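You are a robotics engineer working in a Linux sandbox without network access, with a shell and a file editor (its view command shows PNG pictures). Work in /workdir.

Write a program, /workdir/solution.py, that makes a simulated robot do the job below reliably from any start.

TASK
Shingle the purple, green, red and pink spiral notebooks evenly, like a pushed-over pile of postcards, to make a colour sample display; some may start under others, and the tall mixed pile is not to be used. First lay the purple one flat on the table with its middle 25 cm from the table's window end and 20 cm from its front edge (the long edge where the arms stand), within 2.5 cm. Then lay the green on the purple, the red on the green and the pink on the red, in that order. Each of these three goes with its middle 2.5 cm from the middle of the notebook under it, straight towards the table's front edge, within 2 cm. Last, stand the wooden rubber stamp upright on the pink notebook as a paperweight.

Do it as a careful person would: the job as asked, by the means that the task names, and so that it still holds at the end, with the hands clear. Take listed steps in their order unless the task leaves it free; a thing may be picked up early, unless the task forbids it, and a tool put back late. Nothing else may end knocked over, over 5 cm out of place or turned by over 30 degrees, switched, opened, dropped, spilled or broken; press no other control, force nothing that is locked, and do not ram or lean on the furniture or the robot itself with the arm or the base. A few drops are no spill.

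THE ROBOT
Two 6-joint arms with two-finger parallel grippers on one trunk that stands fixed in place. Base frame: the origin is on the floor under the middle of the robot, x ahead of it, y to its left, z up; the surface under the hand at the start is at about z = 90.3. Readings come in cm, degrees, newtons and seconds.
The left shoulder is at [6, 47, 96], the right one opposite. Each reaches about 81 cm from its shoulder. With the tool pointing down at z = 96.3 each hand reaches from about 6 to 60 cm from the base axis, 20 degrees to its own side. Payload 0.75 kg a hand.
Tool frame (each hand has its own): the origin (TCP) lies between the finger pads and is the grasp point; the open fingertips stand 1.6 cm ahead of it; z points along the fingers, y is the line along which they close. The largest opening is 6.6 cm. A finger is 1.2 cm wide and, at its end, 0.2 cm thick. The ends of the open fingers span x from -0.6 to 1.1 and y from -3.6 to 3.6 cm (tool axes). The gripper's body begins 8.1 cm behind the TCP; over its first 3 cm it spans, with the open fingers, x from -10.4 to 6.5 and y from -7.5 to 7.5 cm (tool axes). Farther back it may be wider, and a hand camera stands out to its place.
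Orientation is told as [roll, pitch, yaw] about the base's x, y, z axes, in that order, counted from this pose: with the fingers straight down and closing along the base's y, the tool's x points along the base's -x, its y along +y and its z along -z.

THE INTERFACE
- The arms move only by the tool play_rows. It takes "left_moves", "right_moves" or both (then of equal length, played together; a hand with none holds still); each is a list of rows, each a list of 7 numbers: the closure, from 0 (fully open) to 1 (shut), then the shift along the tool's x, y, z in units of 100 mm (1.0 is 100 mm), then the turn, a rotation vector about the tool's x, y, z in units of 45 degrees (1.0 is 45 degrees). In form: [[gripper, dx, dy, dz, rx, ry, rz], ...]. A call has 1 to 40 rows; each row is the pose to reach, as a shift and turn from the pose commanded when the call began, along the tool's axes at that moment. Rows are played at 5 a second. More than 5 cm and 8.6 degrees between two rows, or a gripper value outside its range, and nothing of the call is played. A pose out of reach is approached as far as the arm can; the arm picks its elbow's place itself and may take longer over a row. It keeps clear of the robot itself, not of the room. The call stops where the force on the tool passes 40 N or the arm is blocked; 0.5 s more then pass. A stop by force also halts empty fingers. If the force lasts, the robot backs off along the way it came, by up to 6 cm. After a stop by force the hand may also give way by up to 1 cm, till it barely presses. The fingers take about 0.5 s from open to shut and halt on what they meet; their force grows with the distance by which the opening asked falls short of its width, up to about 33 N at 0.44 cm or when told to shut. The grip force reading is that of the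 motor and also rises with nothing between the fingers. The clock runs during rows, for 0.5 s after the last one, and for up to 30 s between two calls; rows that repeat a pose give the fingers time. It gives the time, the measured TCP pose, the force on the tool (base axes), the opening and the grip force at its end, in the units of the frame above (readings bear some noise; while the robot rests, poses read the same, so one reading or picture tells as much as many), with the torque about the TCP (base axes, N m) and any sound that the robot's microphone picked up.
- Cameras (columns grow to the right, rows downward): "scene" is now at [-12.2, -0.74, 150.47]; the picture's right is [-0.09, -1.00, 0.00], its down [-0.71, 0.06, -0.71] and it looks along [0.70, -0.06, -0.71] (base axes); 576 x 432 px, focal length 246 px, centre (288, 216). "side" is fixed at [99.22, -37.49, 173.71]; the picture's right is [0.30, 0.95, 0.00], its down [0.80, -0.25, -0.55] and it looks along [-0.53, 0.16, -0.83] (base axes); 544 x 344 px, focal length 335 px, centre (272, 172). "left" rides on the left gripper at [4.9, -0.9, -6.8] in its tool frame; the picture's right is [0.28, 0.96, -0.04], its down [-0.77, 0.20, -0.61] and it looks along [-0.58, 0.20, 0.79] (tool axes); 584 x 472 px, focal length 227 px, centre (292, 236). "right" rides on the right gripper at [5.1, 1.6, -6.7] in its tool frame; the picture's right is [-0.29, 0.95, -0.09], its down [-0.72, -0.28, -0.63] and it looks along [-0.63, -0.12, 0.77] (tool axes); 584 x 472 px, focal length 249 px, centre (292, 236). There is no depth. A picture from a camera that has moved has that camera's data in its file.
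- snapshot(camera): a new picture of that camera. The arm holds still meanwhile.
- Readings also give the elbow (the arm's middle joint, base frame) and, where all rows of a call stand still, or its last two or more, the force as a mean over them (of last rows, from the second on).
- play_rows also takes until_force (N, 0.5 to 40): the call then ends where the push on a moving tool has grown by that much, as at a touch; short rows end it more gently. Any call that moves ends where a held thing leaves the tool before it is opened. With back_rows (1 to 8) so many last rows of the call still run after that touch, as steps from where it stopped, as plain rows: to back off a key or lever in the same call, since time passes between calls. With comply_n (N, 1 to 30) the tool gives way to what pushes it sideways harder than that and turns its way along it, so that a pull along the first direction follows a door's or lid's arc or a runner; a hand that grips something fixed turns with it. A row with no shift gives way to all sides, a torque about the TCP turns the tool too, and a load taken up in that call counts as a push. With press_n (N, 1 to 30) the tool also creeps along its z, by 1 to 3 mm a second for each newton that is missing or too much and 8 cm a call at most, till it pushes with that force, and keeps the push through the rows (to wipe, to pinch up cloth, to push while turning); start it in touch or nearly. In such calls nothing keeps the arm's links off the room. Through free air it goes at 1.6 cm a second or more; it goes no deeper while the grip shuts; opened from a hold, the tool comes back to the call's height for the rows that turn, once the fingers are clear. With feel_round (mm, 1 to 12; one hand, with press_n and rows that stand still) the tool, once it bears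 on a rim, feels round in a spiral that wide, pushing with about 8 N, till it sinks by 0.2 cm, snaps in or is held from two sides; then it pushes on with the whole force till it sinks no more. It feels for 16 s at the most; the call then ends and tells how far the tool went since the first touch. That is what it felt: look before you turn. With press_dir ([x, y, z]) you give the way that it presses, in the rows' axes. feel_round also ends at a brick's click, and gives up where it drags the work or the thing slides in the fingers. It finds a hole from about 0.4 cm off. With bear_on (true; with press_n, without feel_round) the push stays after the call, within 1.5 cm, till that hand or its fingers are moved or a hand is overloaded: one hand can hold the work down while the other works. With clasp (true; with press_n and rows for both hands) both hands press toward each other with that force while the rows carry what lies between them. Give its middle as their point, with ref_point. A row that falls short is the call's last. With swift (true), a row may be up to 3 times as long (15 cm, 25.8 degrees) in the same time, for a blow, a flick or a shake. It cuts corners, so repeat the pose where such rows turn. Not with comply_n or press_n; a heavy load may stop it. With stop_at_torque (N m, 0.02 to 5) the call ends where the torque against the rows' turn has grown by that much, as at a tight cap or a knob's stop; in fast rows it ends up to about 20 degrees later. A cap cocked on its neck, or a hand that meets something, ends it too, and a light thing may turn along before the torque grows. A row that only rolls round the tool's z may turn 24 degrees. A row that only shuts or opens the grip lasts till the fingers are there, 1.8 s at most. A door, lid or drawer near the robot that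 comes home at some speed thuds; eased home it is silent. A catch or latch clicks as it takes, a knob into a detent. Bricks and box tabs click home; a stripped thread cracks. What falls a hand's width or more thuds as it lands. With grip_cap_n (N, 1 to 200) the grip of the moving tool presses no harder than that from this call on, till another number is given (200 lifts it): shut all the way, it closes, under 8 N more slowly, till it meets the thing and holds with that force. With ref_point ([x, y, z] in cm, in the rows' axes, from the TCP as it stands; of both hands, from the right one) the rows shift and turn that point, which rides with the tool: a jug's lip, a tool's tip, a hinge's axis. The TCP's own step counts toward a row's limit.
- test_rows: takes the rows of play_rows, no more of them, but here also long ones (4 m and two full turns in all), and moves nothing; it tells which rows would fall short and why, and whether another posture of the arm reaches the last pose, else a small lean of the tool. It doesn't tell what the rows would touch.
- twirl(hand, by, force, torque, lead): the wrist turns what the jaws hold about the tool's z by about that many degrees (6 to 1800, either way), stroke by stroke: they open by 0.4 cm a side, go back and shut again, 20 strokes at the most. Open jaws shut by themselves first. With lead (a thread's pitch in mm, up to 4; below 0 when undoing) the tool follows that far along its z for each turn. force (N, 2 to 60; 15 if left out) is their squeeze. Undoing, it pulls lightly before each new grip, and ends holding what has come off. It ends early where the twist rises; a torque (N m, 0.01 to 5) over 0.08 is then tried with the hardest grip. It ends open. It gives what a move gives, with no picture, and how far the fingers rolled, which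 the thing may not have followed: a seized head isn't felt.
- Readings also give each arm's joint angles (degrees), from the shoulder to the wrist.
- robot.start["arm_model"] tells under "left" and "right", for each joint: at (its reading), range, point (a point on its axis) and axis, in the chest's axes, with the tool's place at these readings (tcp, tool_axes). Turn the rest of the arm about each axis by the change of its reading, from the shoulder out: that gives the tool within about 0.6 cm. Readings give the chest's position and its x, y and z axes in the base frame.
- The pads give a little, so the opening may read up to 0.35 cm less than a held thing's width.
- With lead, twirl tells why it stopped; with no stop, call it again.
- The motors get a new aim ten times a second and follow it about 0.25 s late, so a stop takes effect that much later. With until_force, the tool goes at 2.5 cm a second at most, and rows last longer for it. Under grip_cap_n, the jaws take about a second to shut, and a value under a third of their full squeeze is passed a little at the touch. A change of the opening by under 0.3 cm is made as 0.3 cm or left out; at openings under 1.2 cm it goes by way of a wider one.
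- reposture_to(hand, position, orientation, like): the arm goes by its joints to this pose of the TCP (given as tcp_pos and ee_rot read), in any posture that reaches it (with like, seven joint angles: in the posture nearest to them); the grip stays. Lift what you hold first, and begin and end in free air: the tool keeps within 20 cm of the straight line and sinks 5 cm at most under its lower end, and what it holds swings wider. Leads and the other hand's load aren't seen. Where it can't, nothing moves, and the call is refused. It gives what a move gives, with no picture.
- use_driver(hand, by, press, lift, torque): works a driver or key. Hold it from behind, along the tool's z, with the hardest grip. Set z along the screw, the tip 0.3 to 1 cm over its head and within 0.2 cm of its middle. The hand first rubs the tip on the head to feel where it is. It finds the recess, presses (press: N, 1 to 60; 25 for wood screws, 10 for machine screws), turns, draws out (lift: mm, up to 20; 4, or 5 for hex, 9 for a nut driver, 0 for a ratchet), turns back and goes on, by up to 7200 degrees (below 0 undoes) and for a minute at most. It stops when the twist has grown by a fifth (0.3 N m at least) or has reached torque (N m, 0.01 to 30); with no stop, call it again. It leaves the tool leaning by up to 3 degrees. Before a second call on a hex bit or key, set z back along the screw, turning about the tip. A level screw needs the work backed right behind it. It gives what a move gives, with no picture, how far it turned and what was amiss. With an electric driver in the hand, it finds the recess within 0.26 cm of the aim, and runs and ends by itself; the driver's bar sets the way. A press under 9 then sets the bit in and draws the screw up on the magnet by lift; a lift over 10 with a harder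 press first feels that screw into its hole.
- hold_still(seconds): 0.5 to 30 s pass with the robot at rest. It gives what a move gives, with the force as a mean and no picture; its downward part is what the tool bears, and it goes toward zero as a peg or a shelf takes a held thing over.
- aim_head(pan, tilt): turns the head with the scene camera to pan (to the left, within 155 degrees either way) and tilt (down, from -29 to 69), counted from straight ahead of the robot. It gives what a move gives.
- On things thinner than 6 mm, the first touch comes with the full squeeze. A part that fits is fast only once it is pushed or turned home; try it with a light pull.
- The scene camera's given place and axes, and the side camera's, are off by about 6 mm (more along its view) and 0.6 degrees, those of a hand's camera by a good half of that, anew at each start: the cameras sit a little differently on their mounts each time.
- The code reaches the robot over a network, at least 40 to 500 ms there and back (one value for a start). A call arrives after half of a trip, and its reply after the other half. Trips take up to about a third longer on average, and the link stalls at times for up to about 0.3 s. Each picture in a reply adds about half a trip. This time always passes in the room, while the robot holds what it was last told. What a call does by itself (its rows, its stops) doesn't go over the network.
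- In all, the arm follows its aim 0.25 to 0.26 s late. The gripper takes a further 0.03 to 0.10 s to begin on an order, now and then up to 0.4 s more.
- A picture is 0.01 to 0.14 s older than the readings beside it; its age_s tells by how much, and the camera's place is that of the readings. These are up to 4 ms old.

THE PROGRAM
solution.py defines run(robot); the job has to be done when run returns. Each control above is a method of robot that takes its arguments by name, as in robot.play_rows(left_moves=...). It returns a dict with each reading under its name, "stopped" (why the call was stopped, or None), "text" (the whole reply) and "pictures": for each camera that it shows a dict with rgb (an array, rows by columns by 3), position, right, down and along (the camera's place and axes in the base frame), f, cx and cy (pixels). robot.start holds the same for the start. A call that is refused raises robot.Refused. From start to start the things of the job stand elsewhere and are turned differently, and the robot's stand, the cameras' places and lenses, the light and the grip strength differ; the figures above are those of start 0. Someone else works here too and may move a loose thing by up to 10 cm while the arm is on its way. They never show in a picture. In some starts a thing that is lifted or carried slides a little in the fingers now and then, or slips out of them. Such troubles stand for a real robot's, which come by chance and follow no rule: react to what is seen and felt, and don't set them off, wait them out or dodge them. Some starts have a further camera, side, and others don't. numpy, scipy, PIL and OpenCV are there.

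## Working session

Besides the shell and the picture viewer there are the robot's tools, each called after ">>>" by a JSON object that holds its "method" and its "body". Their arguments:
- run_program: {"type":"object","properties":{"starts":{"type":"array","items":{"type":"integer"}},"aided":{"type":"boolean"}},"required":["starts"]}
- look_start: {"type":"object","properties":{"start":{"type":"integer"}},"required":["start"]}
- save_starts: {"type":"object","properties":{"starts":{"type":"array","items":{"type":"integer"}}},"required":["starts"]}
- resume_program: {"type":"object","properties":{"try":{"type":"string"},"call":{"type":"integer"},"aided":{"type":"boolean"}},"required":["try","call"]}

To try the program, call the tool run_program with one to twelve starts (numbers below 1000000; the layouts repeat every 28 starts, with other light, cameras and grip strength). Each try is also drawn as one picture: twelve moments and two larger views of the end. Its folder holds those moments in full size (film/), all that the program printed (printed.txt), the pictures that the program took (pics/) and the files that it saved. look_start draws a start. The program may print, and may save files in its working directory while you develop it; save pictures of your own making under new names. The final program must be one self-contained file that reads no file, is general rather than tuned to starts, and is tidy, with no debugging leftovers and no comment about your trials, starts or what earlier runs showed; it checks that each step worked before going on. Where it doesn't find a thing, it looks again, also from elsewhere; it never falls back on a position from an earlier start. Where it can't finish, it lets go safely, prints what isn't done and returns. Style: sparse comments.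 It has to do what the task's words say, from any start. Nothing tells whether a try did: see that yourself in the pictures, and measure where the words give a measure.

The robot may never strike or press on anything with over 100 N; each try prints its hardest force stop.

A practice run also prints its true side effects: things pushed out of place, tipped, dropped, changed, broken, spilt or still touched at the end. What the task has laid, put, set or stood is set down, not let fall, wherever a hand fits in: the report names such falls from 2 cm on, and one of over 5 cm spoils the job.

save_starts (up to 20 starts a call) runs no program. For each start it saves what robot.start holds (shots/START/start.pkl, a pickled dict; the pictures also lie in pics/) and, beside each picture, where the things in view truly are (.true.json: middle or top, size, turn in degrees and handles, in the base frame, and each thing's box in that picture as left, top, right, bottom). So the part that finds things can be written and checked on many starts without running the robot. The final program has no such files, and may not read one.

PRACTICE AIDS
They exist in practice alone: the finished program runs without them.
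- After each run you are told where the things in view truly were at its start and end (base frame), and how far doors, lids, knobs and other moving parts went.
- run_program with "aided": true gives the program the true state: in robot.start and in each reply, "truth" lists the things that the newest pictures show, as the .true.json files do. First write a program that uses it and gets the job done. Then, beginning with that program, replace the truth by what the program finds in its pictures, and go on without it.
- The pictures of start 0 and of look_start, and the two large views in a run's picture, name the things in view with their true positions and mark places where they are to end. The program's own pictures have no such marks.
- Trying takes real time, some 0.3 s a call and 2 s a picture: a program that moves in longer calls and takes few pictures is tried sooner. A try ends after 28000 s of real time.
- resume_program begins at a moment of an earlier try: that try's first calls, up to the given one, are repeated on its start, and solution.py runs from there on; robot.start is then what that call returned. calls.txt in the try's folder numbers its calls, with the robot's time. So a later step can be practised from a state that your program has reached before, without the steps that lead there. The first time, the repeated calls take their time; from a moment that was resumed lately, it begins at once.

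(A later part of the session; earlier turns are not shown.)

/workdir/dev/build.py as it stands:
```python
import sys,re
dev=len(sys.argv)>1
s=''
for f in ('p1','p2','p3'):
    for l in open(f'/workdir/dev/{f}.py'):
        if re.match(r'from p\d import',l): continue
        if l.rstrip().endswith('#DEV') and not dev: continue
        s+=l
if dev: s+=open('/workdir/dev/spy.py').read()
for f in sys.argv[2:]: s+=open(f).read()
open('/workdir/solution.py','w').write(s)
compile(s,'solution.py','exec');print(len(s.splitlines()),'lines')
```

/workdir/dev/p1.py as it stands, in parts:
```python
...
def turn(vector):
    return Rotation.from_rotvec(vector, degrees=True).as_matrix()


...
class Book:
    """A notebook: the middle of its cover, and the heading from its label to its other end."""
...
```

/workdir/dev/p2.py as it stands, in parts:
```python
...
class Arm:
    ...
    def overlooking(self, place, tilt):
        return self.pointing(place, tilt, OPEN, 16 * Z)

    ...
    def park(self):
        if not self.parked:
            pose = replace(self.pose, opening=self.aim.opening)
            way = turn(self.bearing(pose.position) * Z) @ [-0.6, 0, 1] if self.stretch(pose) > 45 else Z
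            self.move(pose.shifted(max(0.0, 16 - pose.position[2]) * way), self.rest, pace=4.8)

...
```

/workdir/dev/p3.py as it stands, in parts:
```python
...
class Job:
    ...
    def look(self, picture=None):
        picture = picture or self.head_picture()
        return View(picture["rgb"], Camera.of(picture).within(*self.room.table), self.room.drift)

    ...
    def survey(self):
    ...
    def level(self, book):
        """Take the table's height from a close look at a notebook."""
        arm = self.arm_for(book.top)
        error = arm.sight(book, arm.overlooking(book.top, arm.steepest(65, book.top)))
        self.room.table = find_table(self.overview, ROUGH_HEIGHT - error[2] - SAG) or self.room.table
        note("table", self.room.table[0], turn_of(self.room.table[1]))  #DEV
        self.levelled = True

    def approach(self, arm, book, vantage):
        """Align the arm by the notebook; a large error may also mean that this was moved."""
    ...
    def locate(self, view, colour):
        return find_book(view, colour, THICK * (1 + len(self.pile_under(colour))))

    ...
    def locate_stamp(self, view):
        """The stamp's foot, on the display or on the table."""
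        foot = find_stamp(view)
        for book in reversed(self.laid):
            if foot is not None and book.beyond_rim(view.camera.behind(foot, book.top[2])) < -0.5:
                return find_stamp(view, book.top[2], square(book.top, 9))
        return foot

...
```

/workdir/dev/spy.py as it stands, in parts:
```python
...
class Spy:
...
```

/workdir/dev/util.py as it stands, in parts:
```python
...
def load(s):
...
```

View /tmp/a.png

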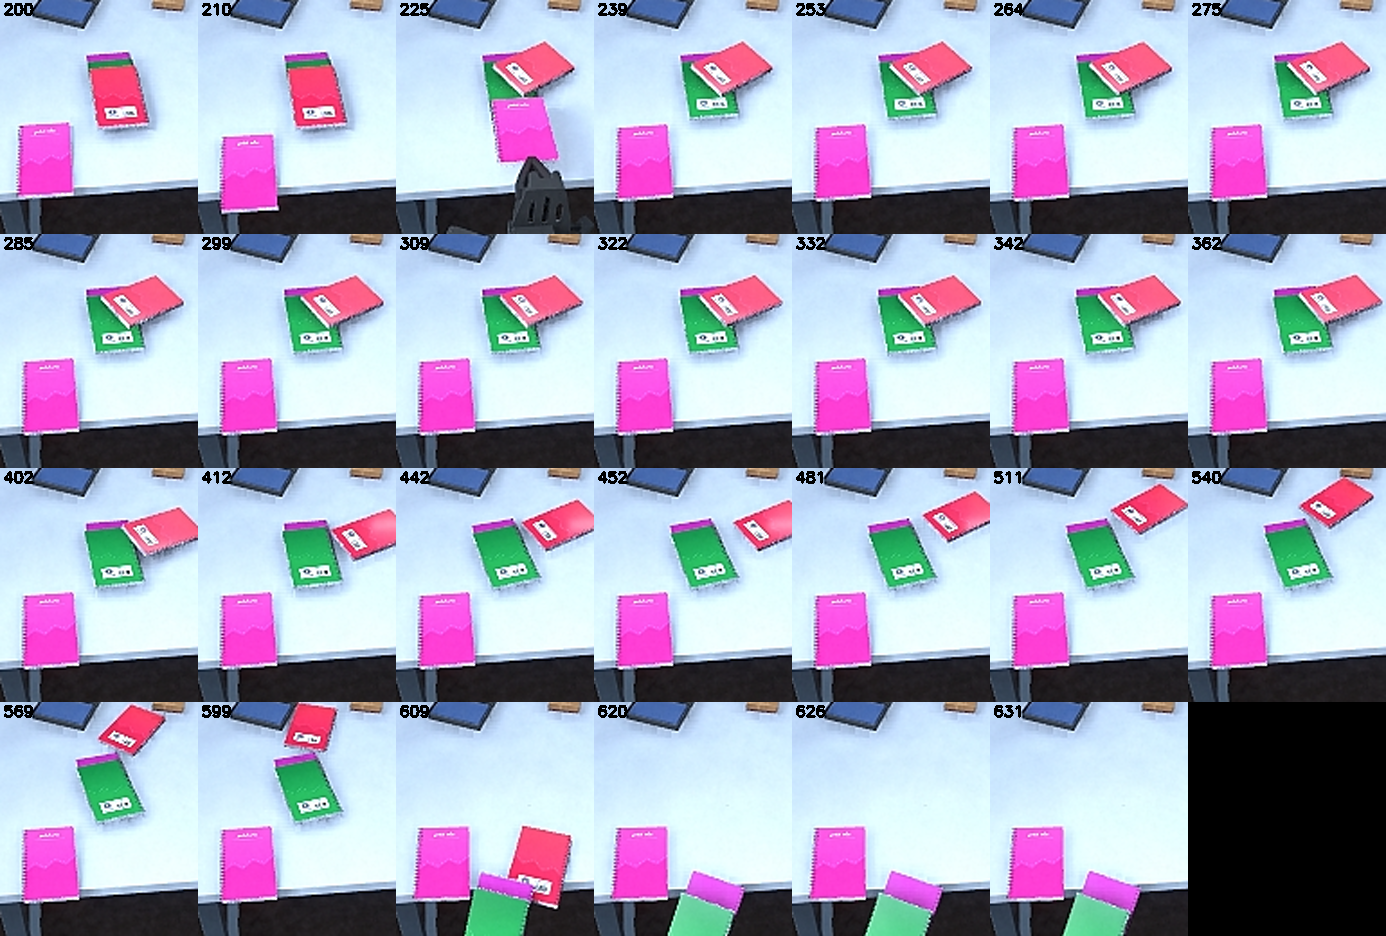

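```bash
cd /workdir/runs/027_start519; awk '{printf "%s:%s:%s ",$1,$2,substr($4,1,1)}' calls.txt | grep -oE " (17[0-9]|18[0-9]|19[0-9]|20[0-9]):[0-9.]+:." | tr -d '\n'; echo; sed -n 190,192p calls.txt; cat pics/213_right.json | head -c 600; echo; cat pics/225_scene.json | head -c 500; ls film; python3 - <<'E'
import cv2,numpy as np
cv2.imwrite('/tmp/a.png',np.hstack([cv2.imread('pics/203_right.png'),cv2.imread('pics/213_right.png')]))
E
```

```text
 170:268.9:p 171:269.9:p 172:270.8:p 173:275.4:p 174:277.3:p 175:278.5:p 176:282.2:p 177:282.4:s 178:287.0:p 179:288.0:p 180:288.2:s 181:290.5:p 182:293.0:p 183:293.2:s 184:294.7:p 185:296.2:p 186:299.5:p 187:299.7:s 188:304.8:p 189:305.6:p 190:305.8:s 191:307.7:p 192:308.6:p 193:309.9:p 194:310.8:p 195:311.7:p 196:312.6:p 197:313.5:p 198:315.6:p 199:316.9:p 200:319.3:p 201:319.4:s 202:322.3:p 203:323.2:p 204:324.3:p 205:325.4:p 206:326.4:p 207:327.3:p 208:328.2:p 209:331.2:p
190 305.8 s snapshot
191 307.7 s play_rows
192 308.6 s play_rows
{"position": [8.37, -0.31, 101.47], "right": [-0.4394, 0.2164, -0.8719], "down": [-0.5277, 0.7233, 0.4454], "along": [0.7269, 0.6559, -0.2037], "f": 256.0, "cx": 292.0, "cy": 236.0, "age_s": 0.104}
{"position": [-12.42, 0.01, 150.07], "right": [0.0014, -1.0, 0.0], "down": [-0.7421, -0.0011, -0.6703], "along": [0.6703, 0.001, -0.7421], "f": 269.3, "cx": 288.0, "cy": 216.0, "age_s": 0.112}00_0s.png
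01_61s.png
02_201s.png
03_300s.png
04_449s.png
05_597s.png
06_729s.png
07_856s.png
08_943s.png
09_968s.png
10_1011s.png
11_1031s.png
```

View /tmp/a.png

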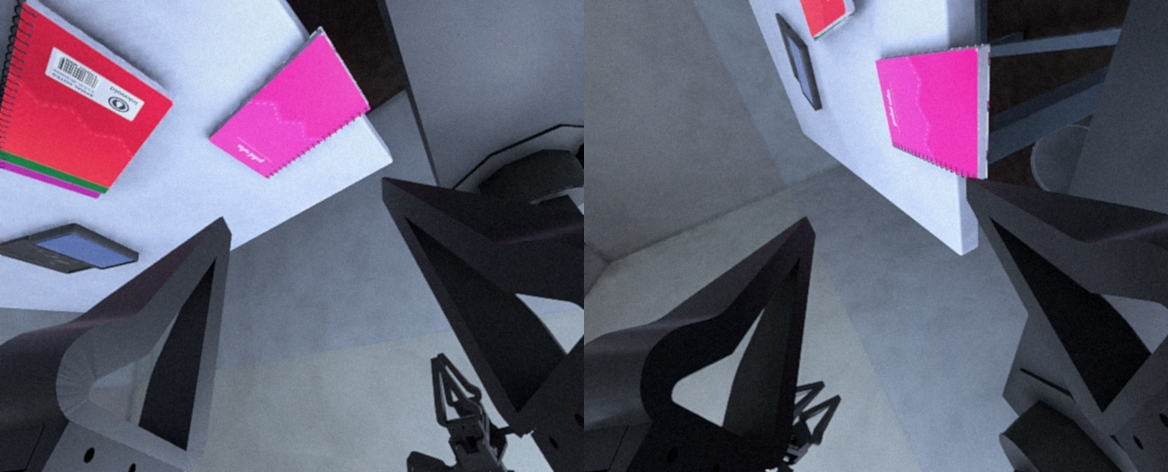

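```bash
cd /workdir/dev; cp ../solution.py final_27.py; cat > peek.py <<'E'
def run(robot):
    for c in ('scene','right'):
        o=robot.snapshot(camera=c)
        if c=='scene':
            print([(t['centre'],t['yaw'],t['tilt']) for t in o['truth'] if t['name']=='spiral notebook' and t['centre'][1]>-40])
    print({k:v for k,v in o.items() if k.startswith('right_')})
E
cp peek.py ../solution.py
```

```text
(no output)
```

>>> {"method": "resume_program", "body": {"try": "027_start519", "call": 199, "aided": true}}

```text
start 519: the program ran to its end; ended at 318 s after 2 calls; force stops 0; side effects: notebook pink is still touched; notebook pink cover is still touched; picture: runs/028_start519/film.png
truly, at the start (base frame, cm): spiral notebook middle [37.2, -17.6, 90.9], turned -86.0 degrees; packing table window end top [52.1, -3.3, 89.7], turned -86.0 degrees; spiral notebook middle [38.7, -17.5, 90.1], turned -86.0 degrees; spiral notebook middle [35.1, 9.3, 90.9], turned -86.0 degrees; spiral notebook middle [36.6, 9.7, 90.1], turned -86.0 degrees; rubber stamp middle [64.9, -15.7, 93.6], turned 79.0 degrees; notebook cover middle [37.2, -17.5, 91.3], turned to -0.0 degrees (shut 0.0, open 185.0); notebook cover middle [35.1, 9.4, 91.3], turned to -0.0 degrees (shut 0.0, open 185.0); notebook cover middle [38.7, -17.4, 90.5], turned to -0.0 degrees (shut 0.0, open 185.0); notebook cover middle [36.6, 9.6, 90.5], turned to -0.0 degrees (shut 0.0, open 185.0); tape reel middle [44.4, -50.5, 97.1], turned to 0.1 degrees (shut 0.0, open 360.0); tape dispenser middle [42.4, -50.6, 94.3], turned -86.0 degrees; ink pad middle [66.4, 3.5, 90.5], turned -111.0 degrees; wire nippers middle [67.5, -37.9, 90.2], turned -89.0 degrees
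truly, at the end (base frame, cm): spiral notebook middle [44.2, -4.0, 90.1], turned -84.0 degrees; packing table window end top [52.1, -3.3, 89.7], turned -86.0 degrees; spiral notebook middle [41.7, -4.2, 90.9], turned -84.0 degrees; spiral notebook middle [39.2, -4.6, 91.7], turned -85.0 degrees; spiral notebook middle [26.9, 5.9, 95.3], turned -87.0 degrees; rubber stamp middle [64.9, -15.7, 93.6], turned 79.0 degrees; notebook cover middle [27.0, 5.8, 95.7], turned to -0.0 degrees (shut 0.0, open 185.0); notebook cover middle [39.2, -4.4, 92.1], turned to -0.0 degrees (shut 0.0, open 185.0); notebook cover middle [41.7, -4.0, 91.3], turned to -0.0 degrees (shut 0.0, open 185.0); notebook cover middle [44.2, -3.8, 90.5], turned to -0.0 degrees (shut 0.0, open 185.0); ink pad middle [66.4, 3.5, 90.5], turned -111.0 degrees
truly, parts that move: notebook cover turns from 0 (shut) to 185 (open) degrees: -0 at the start, -0 to -0 on the way, -0 at the end; notebook cover turns from 0 (shut) to 185 (open) degrees: -0 at the start, -0 to -0 on the way, -0 at the end; notebook cover turns from 0 (shut) to 185 (open) degrees: -0 at the start, -0 to -0 on the way, -0 at the end; notebook cover turns from 0 (shut) to 185 (open) degrees: -0 at the start, -0 to -0 on the way, -0 at the end; tape reel turns from 0 (shut) to 360 (open) degrees: 0.1 at the start, 0.1 to 0.1 on the way, 0.1 at the end; notebook cover turns from 0 (shut) to 185 (open) degrees: -0 at the start, -0 to -0 on the way, -0 at the end; nipper handle turns from 0 (shut) to 16 (open) degrees: -0 at the start, -0 to -0 on the way, -0 at the end; notebook cover turns from 0 (shut) to 185 (open) degrees: -0 at the start, -0 to -0 on the way, -0 at the end
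[([44.2, -4.0, 90.1], -84.0, 0), ([41.7, -4.2, 90.9], -84.0, 0), ([39.2, -4.6, 91.7], -85.0, 0), ([26.9, 5.9, 95.3], -87.0, 10)]
{}
```

>>> {"method": "resume_program", "body": {"try": "027_start519", "call": 200, "aided": true}}

```text
start 519: the program ran to its end; ended at 320 s after 2 calls; force stops 0; side effects: notebook pink is still touched; notebook pink cover is still touched; picture: runs/029_start519/film.png
truly, at the start (base frame, cm): spiral notebook middle [37.2, -17.6, 90.9], turned -86.0 degrees; packing table window end top [52.1, -3.3, 89.7], turned -86.0 degrees; spiral notebook middle [38.7, -17.5, 90.1], turned -86.0 degrees; spiral notebook middle [35.1, 9.3, 90.9], turned -86.0 degrees; spiral notebook middle [36.6, 9.7, 90.1], turned -86.0 degrees; rubber stamp middle [64.9, -15.7, 93.6], turned 79.0 degrees; notebook cover middle [37.2, -17.5, 91.3], turned to -0.0 degrees (shut 0.0, open 185.0); notebook cover middle [35.1, 9.4, 91.3], turned to -0.0 degrees (shut 0.0, open 185.0); notebook cover middle [38.7, -17.4, 90.5], turned to -0.0 degrees (shut 0.0, open 185.0); notebook cover middle [36.6, 9.6, 90.5], turned to -0.0 degrees (shut 0.0, open 185.0); tape reel middle [44.4, -50.5, 97.1], turned to 0.1 degrees (shut 0.0, open 360.0); tape dispenser middle [42.4, -50.6, 94.3], turned -86.0 degrees; ink pad middle [66.4, 3.5, 90.5], turned -111.0 degrees; wire nippers middle [67.5, -37.9, 90.2], turned -89.0 degrees
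truly, at the end (base frame, cm): spiral notebook middle [44.2, -4.0, 90.1], turned -84.0 degrees; packing table window end top [52.1, -3.3, 89.7], turned -86.0 degrees; spiral notebook middle [41.7, -4.2, 90.9], turned -84.0 degrees; spiral notebook middle [45.6, -8.4, 91.5], turned -141.0 degrees; spiral notebook middle [28.7, -4.9, 96.5], turned -86.0 degrees; rubber stamp middle [64.9, -15.7, 93.6], turned 79.0 degrees; notebook cover middle [28.7, -5.1, 96.9], turned to -0.0 degrees (shut 0.0, open 185.0); notebook cover middle [41.7, -4.0, 91.3], turned to -0.0 degrees (shut 0.0, open 185.0); notebook cover middle [44.2, -3.8, 90.5], turned to -0.0 degrees (shut 0.0, open 185.0); notebook cover middle [45.8, -8.4, 91.9], turned to -0.0 degrees (shut 0.0, open 185.0); ink pad middle [66.4, 3.5, 90.5], turned -111.0 degrees
truly, parts that move: notebook cover turns from 0 (shut) to 185 (open) degrees: -0 at the start, -0 to -0 on the way, -0 at the end; notebook cover turns from 0 (shut) to 185 (open) degrees: -0 at the start, -0 to -0 on the way, -0 at the end; notebook cover turns from 0 (shut) to 185 (open) degrees: -0 at the start, -0 to -0 on the way, -0 at the end; notebook cover turns from 0 (shut) to 185 (open) degrees: -0 at the start, -0 to -0 on the way, -0 at the end; tape reel turns from 0 (shut) to 360 (open) degrees: 0.1 at the start, 0.1 to 0.1 on the way, 0.1 at the end; notebook cover turns from 0 (shut) to 185 (open) degrees: -0 at the start, -0 to -0 on the way, -0 at the end; notebook cover turns from 0 (shut) to 185 (open) degrees: -0 at the start, -0 to -0 on the way, -0 at the end; notebook cover turns from 0 (shut) to 185 (open) degrees: -0 at the start, -0 to -0 on the way, -0 at the end
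[([44.2, -4.0, 90.1], -84.0, 0), ([41.7, -4.2, 90.9], -84.0, 0), ([45.6, -8.4, 91.5], -141.0, 11), ([28.7, -4.9, 96.4], -86.0, 9)]
{}
```

```bash
cd /workdir/dev; cat e3.py; echo ----; cat e4.py; echo ----; cat w1.py; cat > r519.py <<'E'


MOST_STEPS = STEPS
_init = Job.__init__
def init(job, robot):
    _init(job, robot)
    y = 4.2; R = turn(y * Z)
    robot.frame = np.array([52.1, -3.3, 89.7]) + R @ [-28, 25, 0], R
    job.survey()
    job.level(job.locate(job.look(), "pink"))
    job.carrier = arm = job.arms[1]
    arm.park()
    book = job.locate(job.look(), "pink")
    job.approach(arm, book, arm.overlooking(book.top, 60))
    job.laid = [Book("purple", np.array([20.05, -25.1, .8]), 2., True), Book("green", np.array([17.55, -25.1, 1.6]), 2., True),
                Book("red", np.array([15.05, -25.3, 2.4]), 2., True)]
    job.beneath = {"red": "green", "green": "purple"}
    job.stamp_home = job.locate_stamp(job.look(job.overview))
Job.__init__ = init
E
echo "STEPS=3" > st.py; python3 build.py dev st.py r519.py
```

```text
# practice only: lay each notebook off its place once, to exercise the corrections
_let_down = Pinch.let_down
_done = set()
def _bad(self, place):
    if place.colour not in _done:
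        _done.add(place.colour)
        seed = int(abs(sum(self.arm.robot.start['left_tcp_pos'])) * 100)
        offs = [(1.9, 0), (-1.3, 0), (0, 1.9), (0, -1.9), (1.5, 1.5), (-1.0, -1.5)]
        off = offs[np.random.RandomState(seed).permutation(6)[ORDER.index(place.colour)]]
        note("TWIST injected", place.colour, off)
        place = place.shifted(np.array([*off, 0.0]))
    _let_down(self, place)
Pinch.let_down = _bad
----


# practice only: the robot disarranges things between its steps
_advance = Job.advance
def _drag(job, colour, by, swing=0.0):
    for arm in job.arms: arm.park()
    book = job.locate(job.look(), colour)
    arm = job.arm_for(book.top, FIRST_PLACE)
    job.approach(arm, book, arm.overlooking(book.top, 60))
    touch = arm.pointing(book.top, 60, 4.0 if swing else 0.0)
    arm.settle(touch.shifted(Z), within=0.4, pace=2.5)
    arm.press(touch.shifted(.5 * Z), pause=8)
    about = turn(swing * Z)
    end = Pose(book.top + [*by, 0] + about @ (touch.position - book.top), about @ touch.axes, touch.opening)
    arm.press(end.shifted(.5 * Z), pace=1.0)
    arm.move(end.shifted(4 * Z), pace=1.0); arm.resync()
    note("TWIST vandal", colour, by, swing)
def _stamp(job, to):
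    for arm in job.arms: arm.park()
    view = job.look(); job.stamp_home = job.locate_stamp(view)
    job.move_stamp(job.stamp_home, np.array([*to, 0.0]), job.locate(view, "purple"))
    note("TWIST vandal stamp")
def _is(job, upper, lower): return job.beneath.get(upper) == lower
PLANS = [
    [(lambda j: j.levelled, lambda j: _drag(j, "purple", (0, 6))), (lambda j: _is(j, "green", "purple"), lambda j: _drag(j, "red", (-4, -6), 25))],
    [(lambda j: j.levelled and _is(j, "purple", None), lambda j: _drag(j, "purple", (3, 7), 30)), (lambda j: len(j.laid) == 2, lambda j: _drag(j, "green", (0, -6.5)))],
    [(lambda j: j.levelled, lambda j: _stamp(j, (24, -24))), (lambda j: _is(j, "red", "green"), lambda j: _drag(j, "pink", (8, 2), -50))],
    [],
]
def _vandal(job):
    if not hasattr(job, "plan"):
        job.plan = list(PLANS[WHICH(job.robot.start)])
    if job.plan and job.plan[0][0](job):
        job.plan.pop(0)[1](job)
    _advance(job)
Job.advance = _vandal
----
WHICH = lambda s: 1
1281 lines
```

>>> {"method": "resume_program", "body": {"try": "027_start519", "call": 213, "aided": true}}

```text
start 519: the program crashed; ended at 339 s after 0 calls; force stops 0; side effects: none; picture: runs/030_start519/film.png
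truly, at the start (base frame, cm): spiral notebook middle [37.2, -17.6, 90.9], turned -86.0 degrees; packing table window end top [52.1, -3.3, 89.7], turned -86.0 degrees; spiral notebook middle [38.7, -17.5, 90.1], turned -86.0 degrees; spiral notebook middle [35.1, 9.3, 90.9], turned -86.0 degrees; spiral notebook middle [36.6, 9.7, 90.1], turned -86.0 degrees; rubber stamp middle [64.9, -15.7, 93.6], turned 79.0 degrees; notebook cover middle [37.2, -17.5, 91.3], turned to -0.0 degrees (shut 0.0, open 185.0); notebook cover middle [35.1, 9.4, 91.3], turned to -0.0 degrees (shut 0.0, open 185.0); notebook cover middle [38.7, -17.4, 90.5], turned to -0.0 degrees (shut 0.0, open 185.0); notebook cover middle [36.6, 9.6, 90.5], turned to -0.0 degrees (shut 0.0, open 185.0); tape reel middle [44.4, -50.5, 97.1], turned to 0.1 degrees (shut 0.0, open 360.0); tape dispenser middle [42.4, -50.6, 94.3], turned -86.0 degrees; ink pad middle [66.4, 3.5, 90.5], turned -111.0 degrees; wire nippers middle [67.5, -37.9, 90.2], turned -89.0 degrees
truly, at the end (base frame, cm): spiral notebook middle [44.2, -4.0, 90.1], turned -84.0 degrees; packing table window end top [52.1, -3.3, 89.7], turned -86.0 degrees; spiral notebook middle [41.7, -4.2, 90.9], turned -84.0 degrees; spiral notebook middle [45.6, -8.4, 91.5], turned -141.0 degrees; spiral notebook middle [27.9, 6.1, 90.1], turned -85.0 degrees; rubber stamp middle [64.9, -15.7, 93.6], turned 79.0 degrees; tape end middle [39.1, -50.8, 100.3], its own corners [[34.6, -50.0, 98.6], [34.8, -52.4, 98.6], [43.5, -51.7, 102.3], [43.3, -49.3, 102.3]], 100% lying open; tape reel middle [44.4, -50.5, 97.1], turned to 0.1 degrees (shut 0.0, open 360.0); tape dispenser middle [42.4, -50.6, 94.3], turned -86.0 degrees; notebook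 cover middle [45.8, -8.4, 91.9], turned to -0.0 degrees (shut 0.0, open 185.0); notebook cover middle [28.0, 5.9, 90.5], turned to -0.0 degrees (shut 0.0, open 185.0); notebook cover middle [65.6, -51.7, 94.5], turned to -0.0 degrees (shut 0.0, open 185.0); wrapping film sheet middle [43.1, -74.5, 89.8], its own corners [[29.7, -58.2, 89.8], [30.8, -91.6, 89.8], [56.4, -90.8, 89.8], [55.3, -57.4, 89.8]], 100% lying open; spiral notebook middle [65.6, -51.5, 94.1], turned -79.0 degrees; wrapping film sheet middle [43.2, -74.6, 89.8], its own corners [[29.7, -58.4, 89.8], [31.1, -91.8, 89.8], [56.6, -90.8, 89.8], [55.3, -57.4, 89.8]], 100% lying open; notebook cover middle [41.7, -4.0, 91.3], turned to -0.0 degrees (shut 0.0, open 185.0)
truly, parts that move: notebook cover turns from 0 (shut) to 185 (open) degrees: -0 at the start, -0 to -0 on the way, -0 at the end; notebook cover turns from 0 (shut) to 185 (open) degrees: -0 at the start, -0 to -0 on the way, -0 at the end; notebook cover turns from 0 (shut) to 185 (open) degrees: -0 at the start, -0 to -0 on the way, -0 at the end; notebook cover turns from 0 (shut) to 185 (open) degrees: -0 at the start, -0 to -0 on the way, -0 at the end; tape reel turns from 0 (shut) to 360 (open) degrees: 0.1 at the start, 0.1 to 0.1 on the way, 0.1 at the end; notebook cover turns from 0 (shut) to 185 (open) degrees: -0 at the start, -0 to -0 on the way, -0 at the end; notebook cover turns from 0 (shut) to 185 (open) degrees: -0 at the start, -0 to -0 on the way, -0 at the end; notebook cover turns from 0 (shut) to 185 (open) degrees: -0 at the start, -0 to -0 on the way, -0 at the end
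Traceback (most recent call last):
  File "solution.py", line 1168, in run
    job = Job(robot)
  File "solution.py", line 1268, in init
    _init(job, robot)
    ~~~~~^^^^^^^^^^^^
  File "solution.py", line 837, in __init__
    self.arms = [Arm(robot, name, self.room) for name in ("left", "right")]
                 ~~~^^^^^^^^^^^^^^^^^^^^^^^^
  File "solution.py", line 537, in __init__
    self.mount = Camera.of(robot.start["pictures"][name]).within(self.aim.position, self.aim.axes)
                           ~~~~~~~~~~~~~~~~~~~~~~~^^^^^^
KeyError: 'left'
```

```bash
cd /workdir/dev; python3 - <<'E'
import pickle
d=pickle.load(open('/workdir/shots/3001/start.pkl','rb'))
open('res.py','w').write('''

_spy_init = Spy.__init__
def spy_init(s, robot):
    _spy_init(s, robot)
    o = dict(robot.hold_still(seconds=0.5))
    o["pictures"] = {c: robot.snapshot(camera=c)["pictures"][c] for c in ("left", "right")}
    o.setdefault("arm_model", %r)
    o.setdefault("chest position", %r)
    s.start = o
Spy.__init__ = spy_init
''' % (d['arm_model'],d['chest position']))
E
python3 build.py dev st.py res.py r519.py
```

```text
1292 lines
```

>>> {"method": "resume_program", "body": {"try": "027_start519", "call": 213, "aided": true}}

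```text
start 519: the program ran to its end; ended at 419 s after 43 calls; force stops 0; side effects: none; picture: runs/031_start519/film.png
truly, at the start (base frame, cm): spiral notebook middle [37.2, -17.6, 90.9], turned -86.0 degrees; packing table window end top [52.1, -3.3, 89.7], turned -86.0 degrees; spiral notebook middle [38.7, -17.5, 90.1], turned -86.0 degrees; spiral notebook middle [35.1, 9.3, 90.9], turned -86.0 degrees; spiral notebook middle [36.6, 9.7, 90.1], turned -86.0 degrees; rubber stamp middle [64.9, -15.7, 93.6], turned 79.0 degrees; notebook cover middle [37.2, -17.5, 91.3], turned to -0.0 degrees (shut 0.0, open 185.0); notebook cover middle [35.1, 9.4, 91.3], turned to -0.0 degrees (shut 0.0, open 185.0); notebook cover middle [38.7, -17.4, 90.5], turned to -0.0 degrees (shut 0.0, open 185.0); notebook cover middle [36.6, 9.6, 90.5], turned to -0.0 degrees (shut 0.0, open 185.0); tape reel middle [44.4, -50.5, 97.1], turned to 0.1 degrees (shut 0.0, open 360.0); tape dispenser middle [42.4, -50.6, 94.3], turned -86.0 degrees; ink pad middle [66.4, 3.5, 90.5], turned -111.0 degrees; wire nippers middle [67.5, -37.9, 90.2], turned -89.0 degrees
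truly, at the end (base frame, cm): spiral notebook middle [44.2, -4.0, 90.1], turned -84.0 degrees; packing table window end top [52.1, -3.3, 89.7], turned -86.0 degrees; spiral notebook middle [41.7, -4.1, 90.9], turned -84.0 degrees; spiral notebook middle [46.0, -9.5, 91.3], turned -145.0 degrees; spiral notebook middle [27.9, 6.1, 90.1], turned -85.0 degrees; rubber stamp middle [64.9, -15.7, 93.6], turned 79.0 degrees; tape end middle [39.1, -50.8, 100.3], its own corners [[34.6, -50.0, 98.6], [34.8, -52.4, 98.6], [43.5, -51.7, 102.3], [43.3, -49.3, 102.3]], 100% lying open; tape reel middle [44.4, -50.5, 97.1], turned to 0.1 degrees (shut 0.0, open 360.0); tape dispenser middle [42.4, -50.6, 94.3], turned -86.0 degrees; notebook cover middle [46.2, -9.5, 91.7], turned to -0.0 degrees (shut 0.0, open 185.0); notebook cover middle [28.0, 5.9, 90.5], turned to -0.0 degrees (shut 0.0, open 185.0); notebook cover middle [41.6, -4.0, 91.3], turned to -0.0 degrees (shut 0.0, open 185.0); notebook cover middle [65.6, -51.7, 94.5], turned to -0.0 degrees (shut 0.0, open 185.0); spiral notebook middle [65.6, -51.5, 94.1], turned -79.0 degrees; wrapping film sheet middle [43.1, -74.5, 89.8], its own corners [[29.7, -58.2, 89.8], [30.8, -91.6, 89.8], [56.4, -90.8, 89.8], [55.3, -57.4, 89.8]], 100% lying open; notebook cover middle [65.5, -52.2, 93.7], turned to -0.0 degrees (shut 0.0, open 185.0)
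truly, parts that move: notebook cover turns from 0 (shut) to 185 (open) degrees: -0 at the start, -0 to -0 on the way, -0 at the end; notebook cover turns from 0 (shut) to 185 (open) degrees: -0 at the start, -0 to -0 on the way, -0 at the end; notebook cover turns from 0 (shut) to 185 (open) degrees: -0 at the start, -0 to -0 on the way, -0 at the end; notebook cover turns from 0 (shut) to 185 (open) degrees: -0 at the start, -0 to -0 on the way, -0 at the end; tape reel turns from 0 (shut) to 360 (open) degrees: 0.1 at the start, 0.1 to 0.1 on the way, 0.1 at the end; notebook cover turns from 0 (shut) to 185 (open) degrees: -0 at the start, -0 to -0 on the way, -0 at the end; notebook cover turns from 0 (shut) to 185 (open) degrees: -0 at the start, -0 to -0 on the way, -0 at the end; notebook cover turns from 0 (shut) to 185 (open) degrees: -0 at the start, -0 to -0 on the way, -0 at the end
Not done: laying the red notebook, laying the pink notebook, standing the stamp on top.
```

```bash
cd /workdir/runs; tail -n +8 $(ls -d * | tail -1)/notes.txt | cut -c1-150 | head -40; sed -n '70,$p' ../dev/spy.py
```

```text
8 350s   bias [ 0.42 -0.25 -0.7 ] [-0.23  0.29  0.66] [67.3  5.   0.  91.  -1.1 54.3  0.6]
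11 356s strip purple 2.0 1.64
11 356s locate green [ 17.61 -25.15   1.6 ] 0.88 [0.05 0.4  1.   1.   0.95 1.   1.   1.  ] err [ 0.05 -0.01 -0.  ] -0.92
11 356s locate red [ 22.25 -30.41   0.8 ] 298.48 [1. 1. 1. 0. 1. 1. 1. 0.] err [ 1.1 -0.8 -1.4] -6.32
11 356s miss green [-0.06  0.05  0.  ] 0.88
16 370s pressed right tip [ 24.82 -33.51   0.72] F [2.6 3.8 8.4] open 0.0
17 372s dragged right tip [ 24.41 -40.21  -0.32] F [10.9 13.8  5.3] open 0.0
20 376s    truth s[ 21.2 -29.9   1.7] y-56 t11
20 376s strip purple 2.0 1.65
20 376s locate green [ 17.6  -25.11   1.6 ] 1.09 [0.05 0.4  1.   1.   1.   1.   1.   1.  ] err [ 0.04  0.02 -0.  ] -0.71
20 376s locate red [ 22.41 -30.55   0.8 ] 297.46 [1. 1. 1. 0. 1. 1. 1. 0.] err [ 1.18 -0.64 -1.3 ] -6.34
20 376s miss green [-0.05  0.01  0.  ] 1.09
26 391s pressed right tip [ 25.02 -33.56   0.74] F [ 1.5 -0.3  7.6] open 0.0
27 393s dragged right tip [ 24.52 -40.01  -0.34] F [10.5 13.8  5.5] open 0.0
30 397s    truth s[ 21.4 -30.4   1.7] y-58 t10
30 397s strip purple 2.0 1.68
30 397s locate green [ 17.57 -25.08   1.6 ] 1.49 [0.25 0.4  1.   1.   1.   1.   1.   1.  ] err [ 0.    0.06 -0.  ] -0.31
30 397s locate red [ 22.48 -31.02   0.8 ] 295.56 [1. 1. 1. 0. 1. 1. 1. 0.] err [ 1.1  -0.59 -1.3 ] -6.24
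30 397s miss green [-0.02 -0.02  0.  ] 1.49
36 411s pressed right tip [ 25.23 -34.28   0.65] F [0.7 0.7 8.5] open 0.0
37 413s dragged right tip [ 24.72 -40.26  -0.35] F [10.4 14.   6.9] open 0.0
40 419s cpu 7.05

def seen(view, book, tag):
    near = sorted([t for t in SPY[-1].now if t[0] == 's'], key=lambda t: norm((t[1] + .4 * Z - book.top) * [1, 1, 3]))
    err = ('err', book.top - .4 * Z - near[0][1], wrap(book.heading - near[0][2], 180)) if near else ()
    note(tag, book.colour, book.top, book.heading, track_book.share, *err)
    draw(view, view.camera.project(book.edges()))
```

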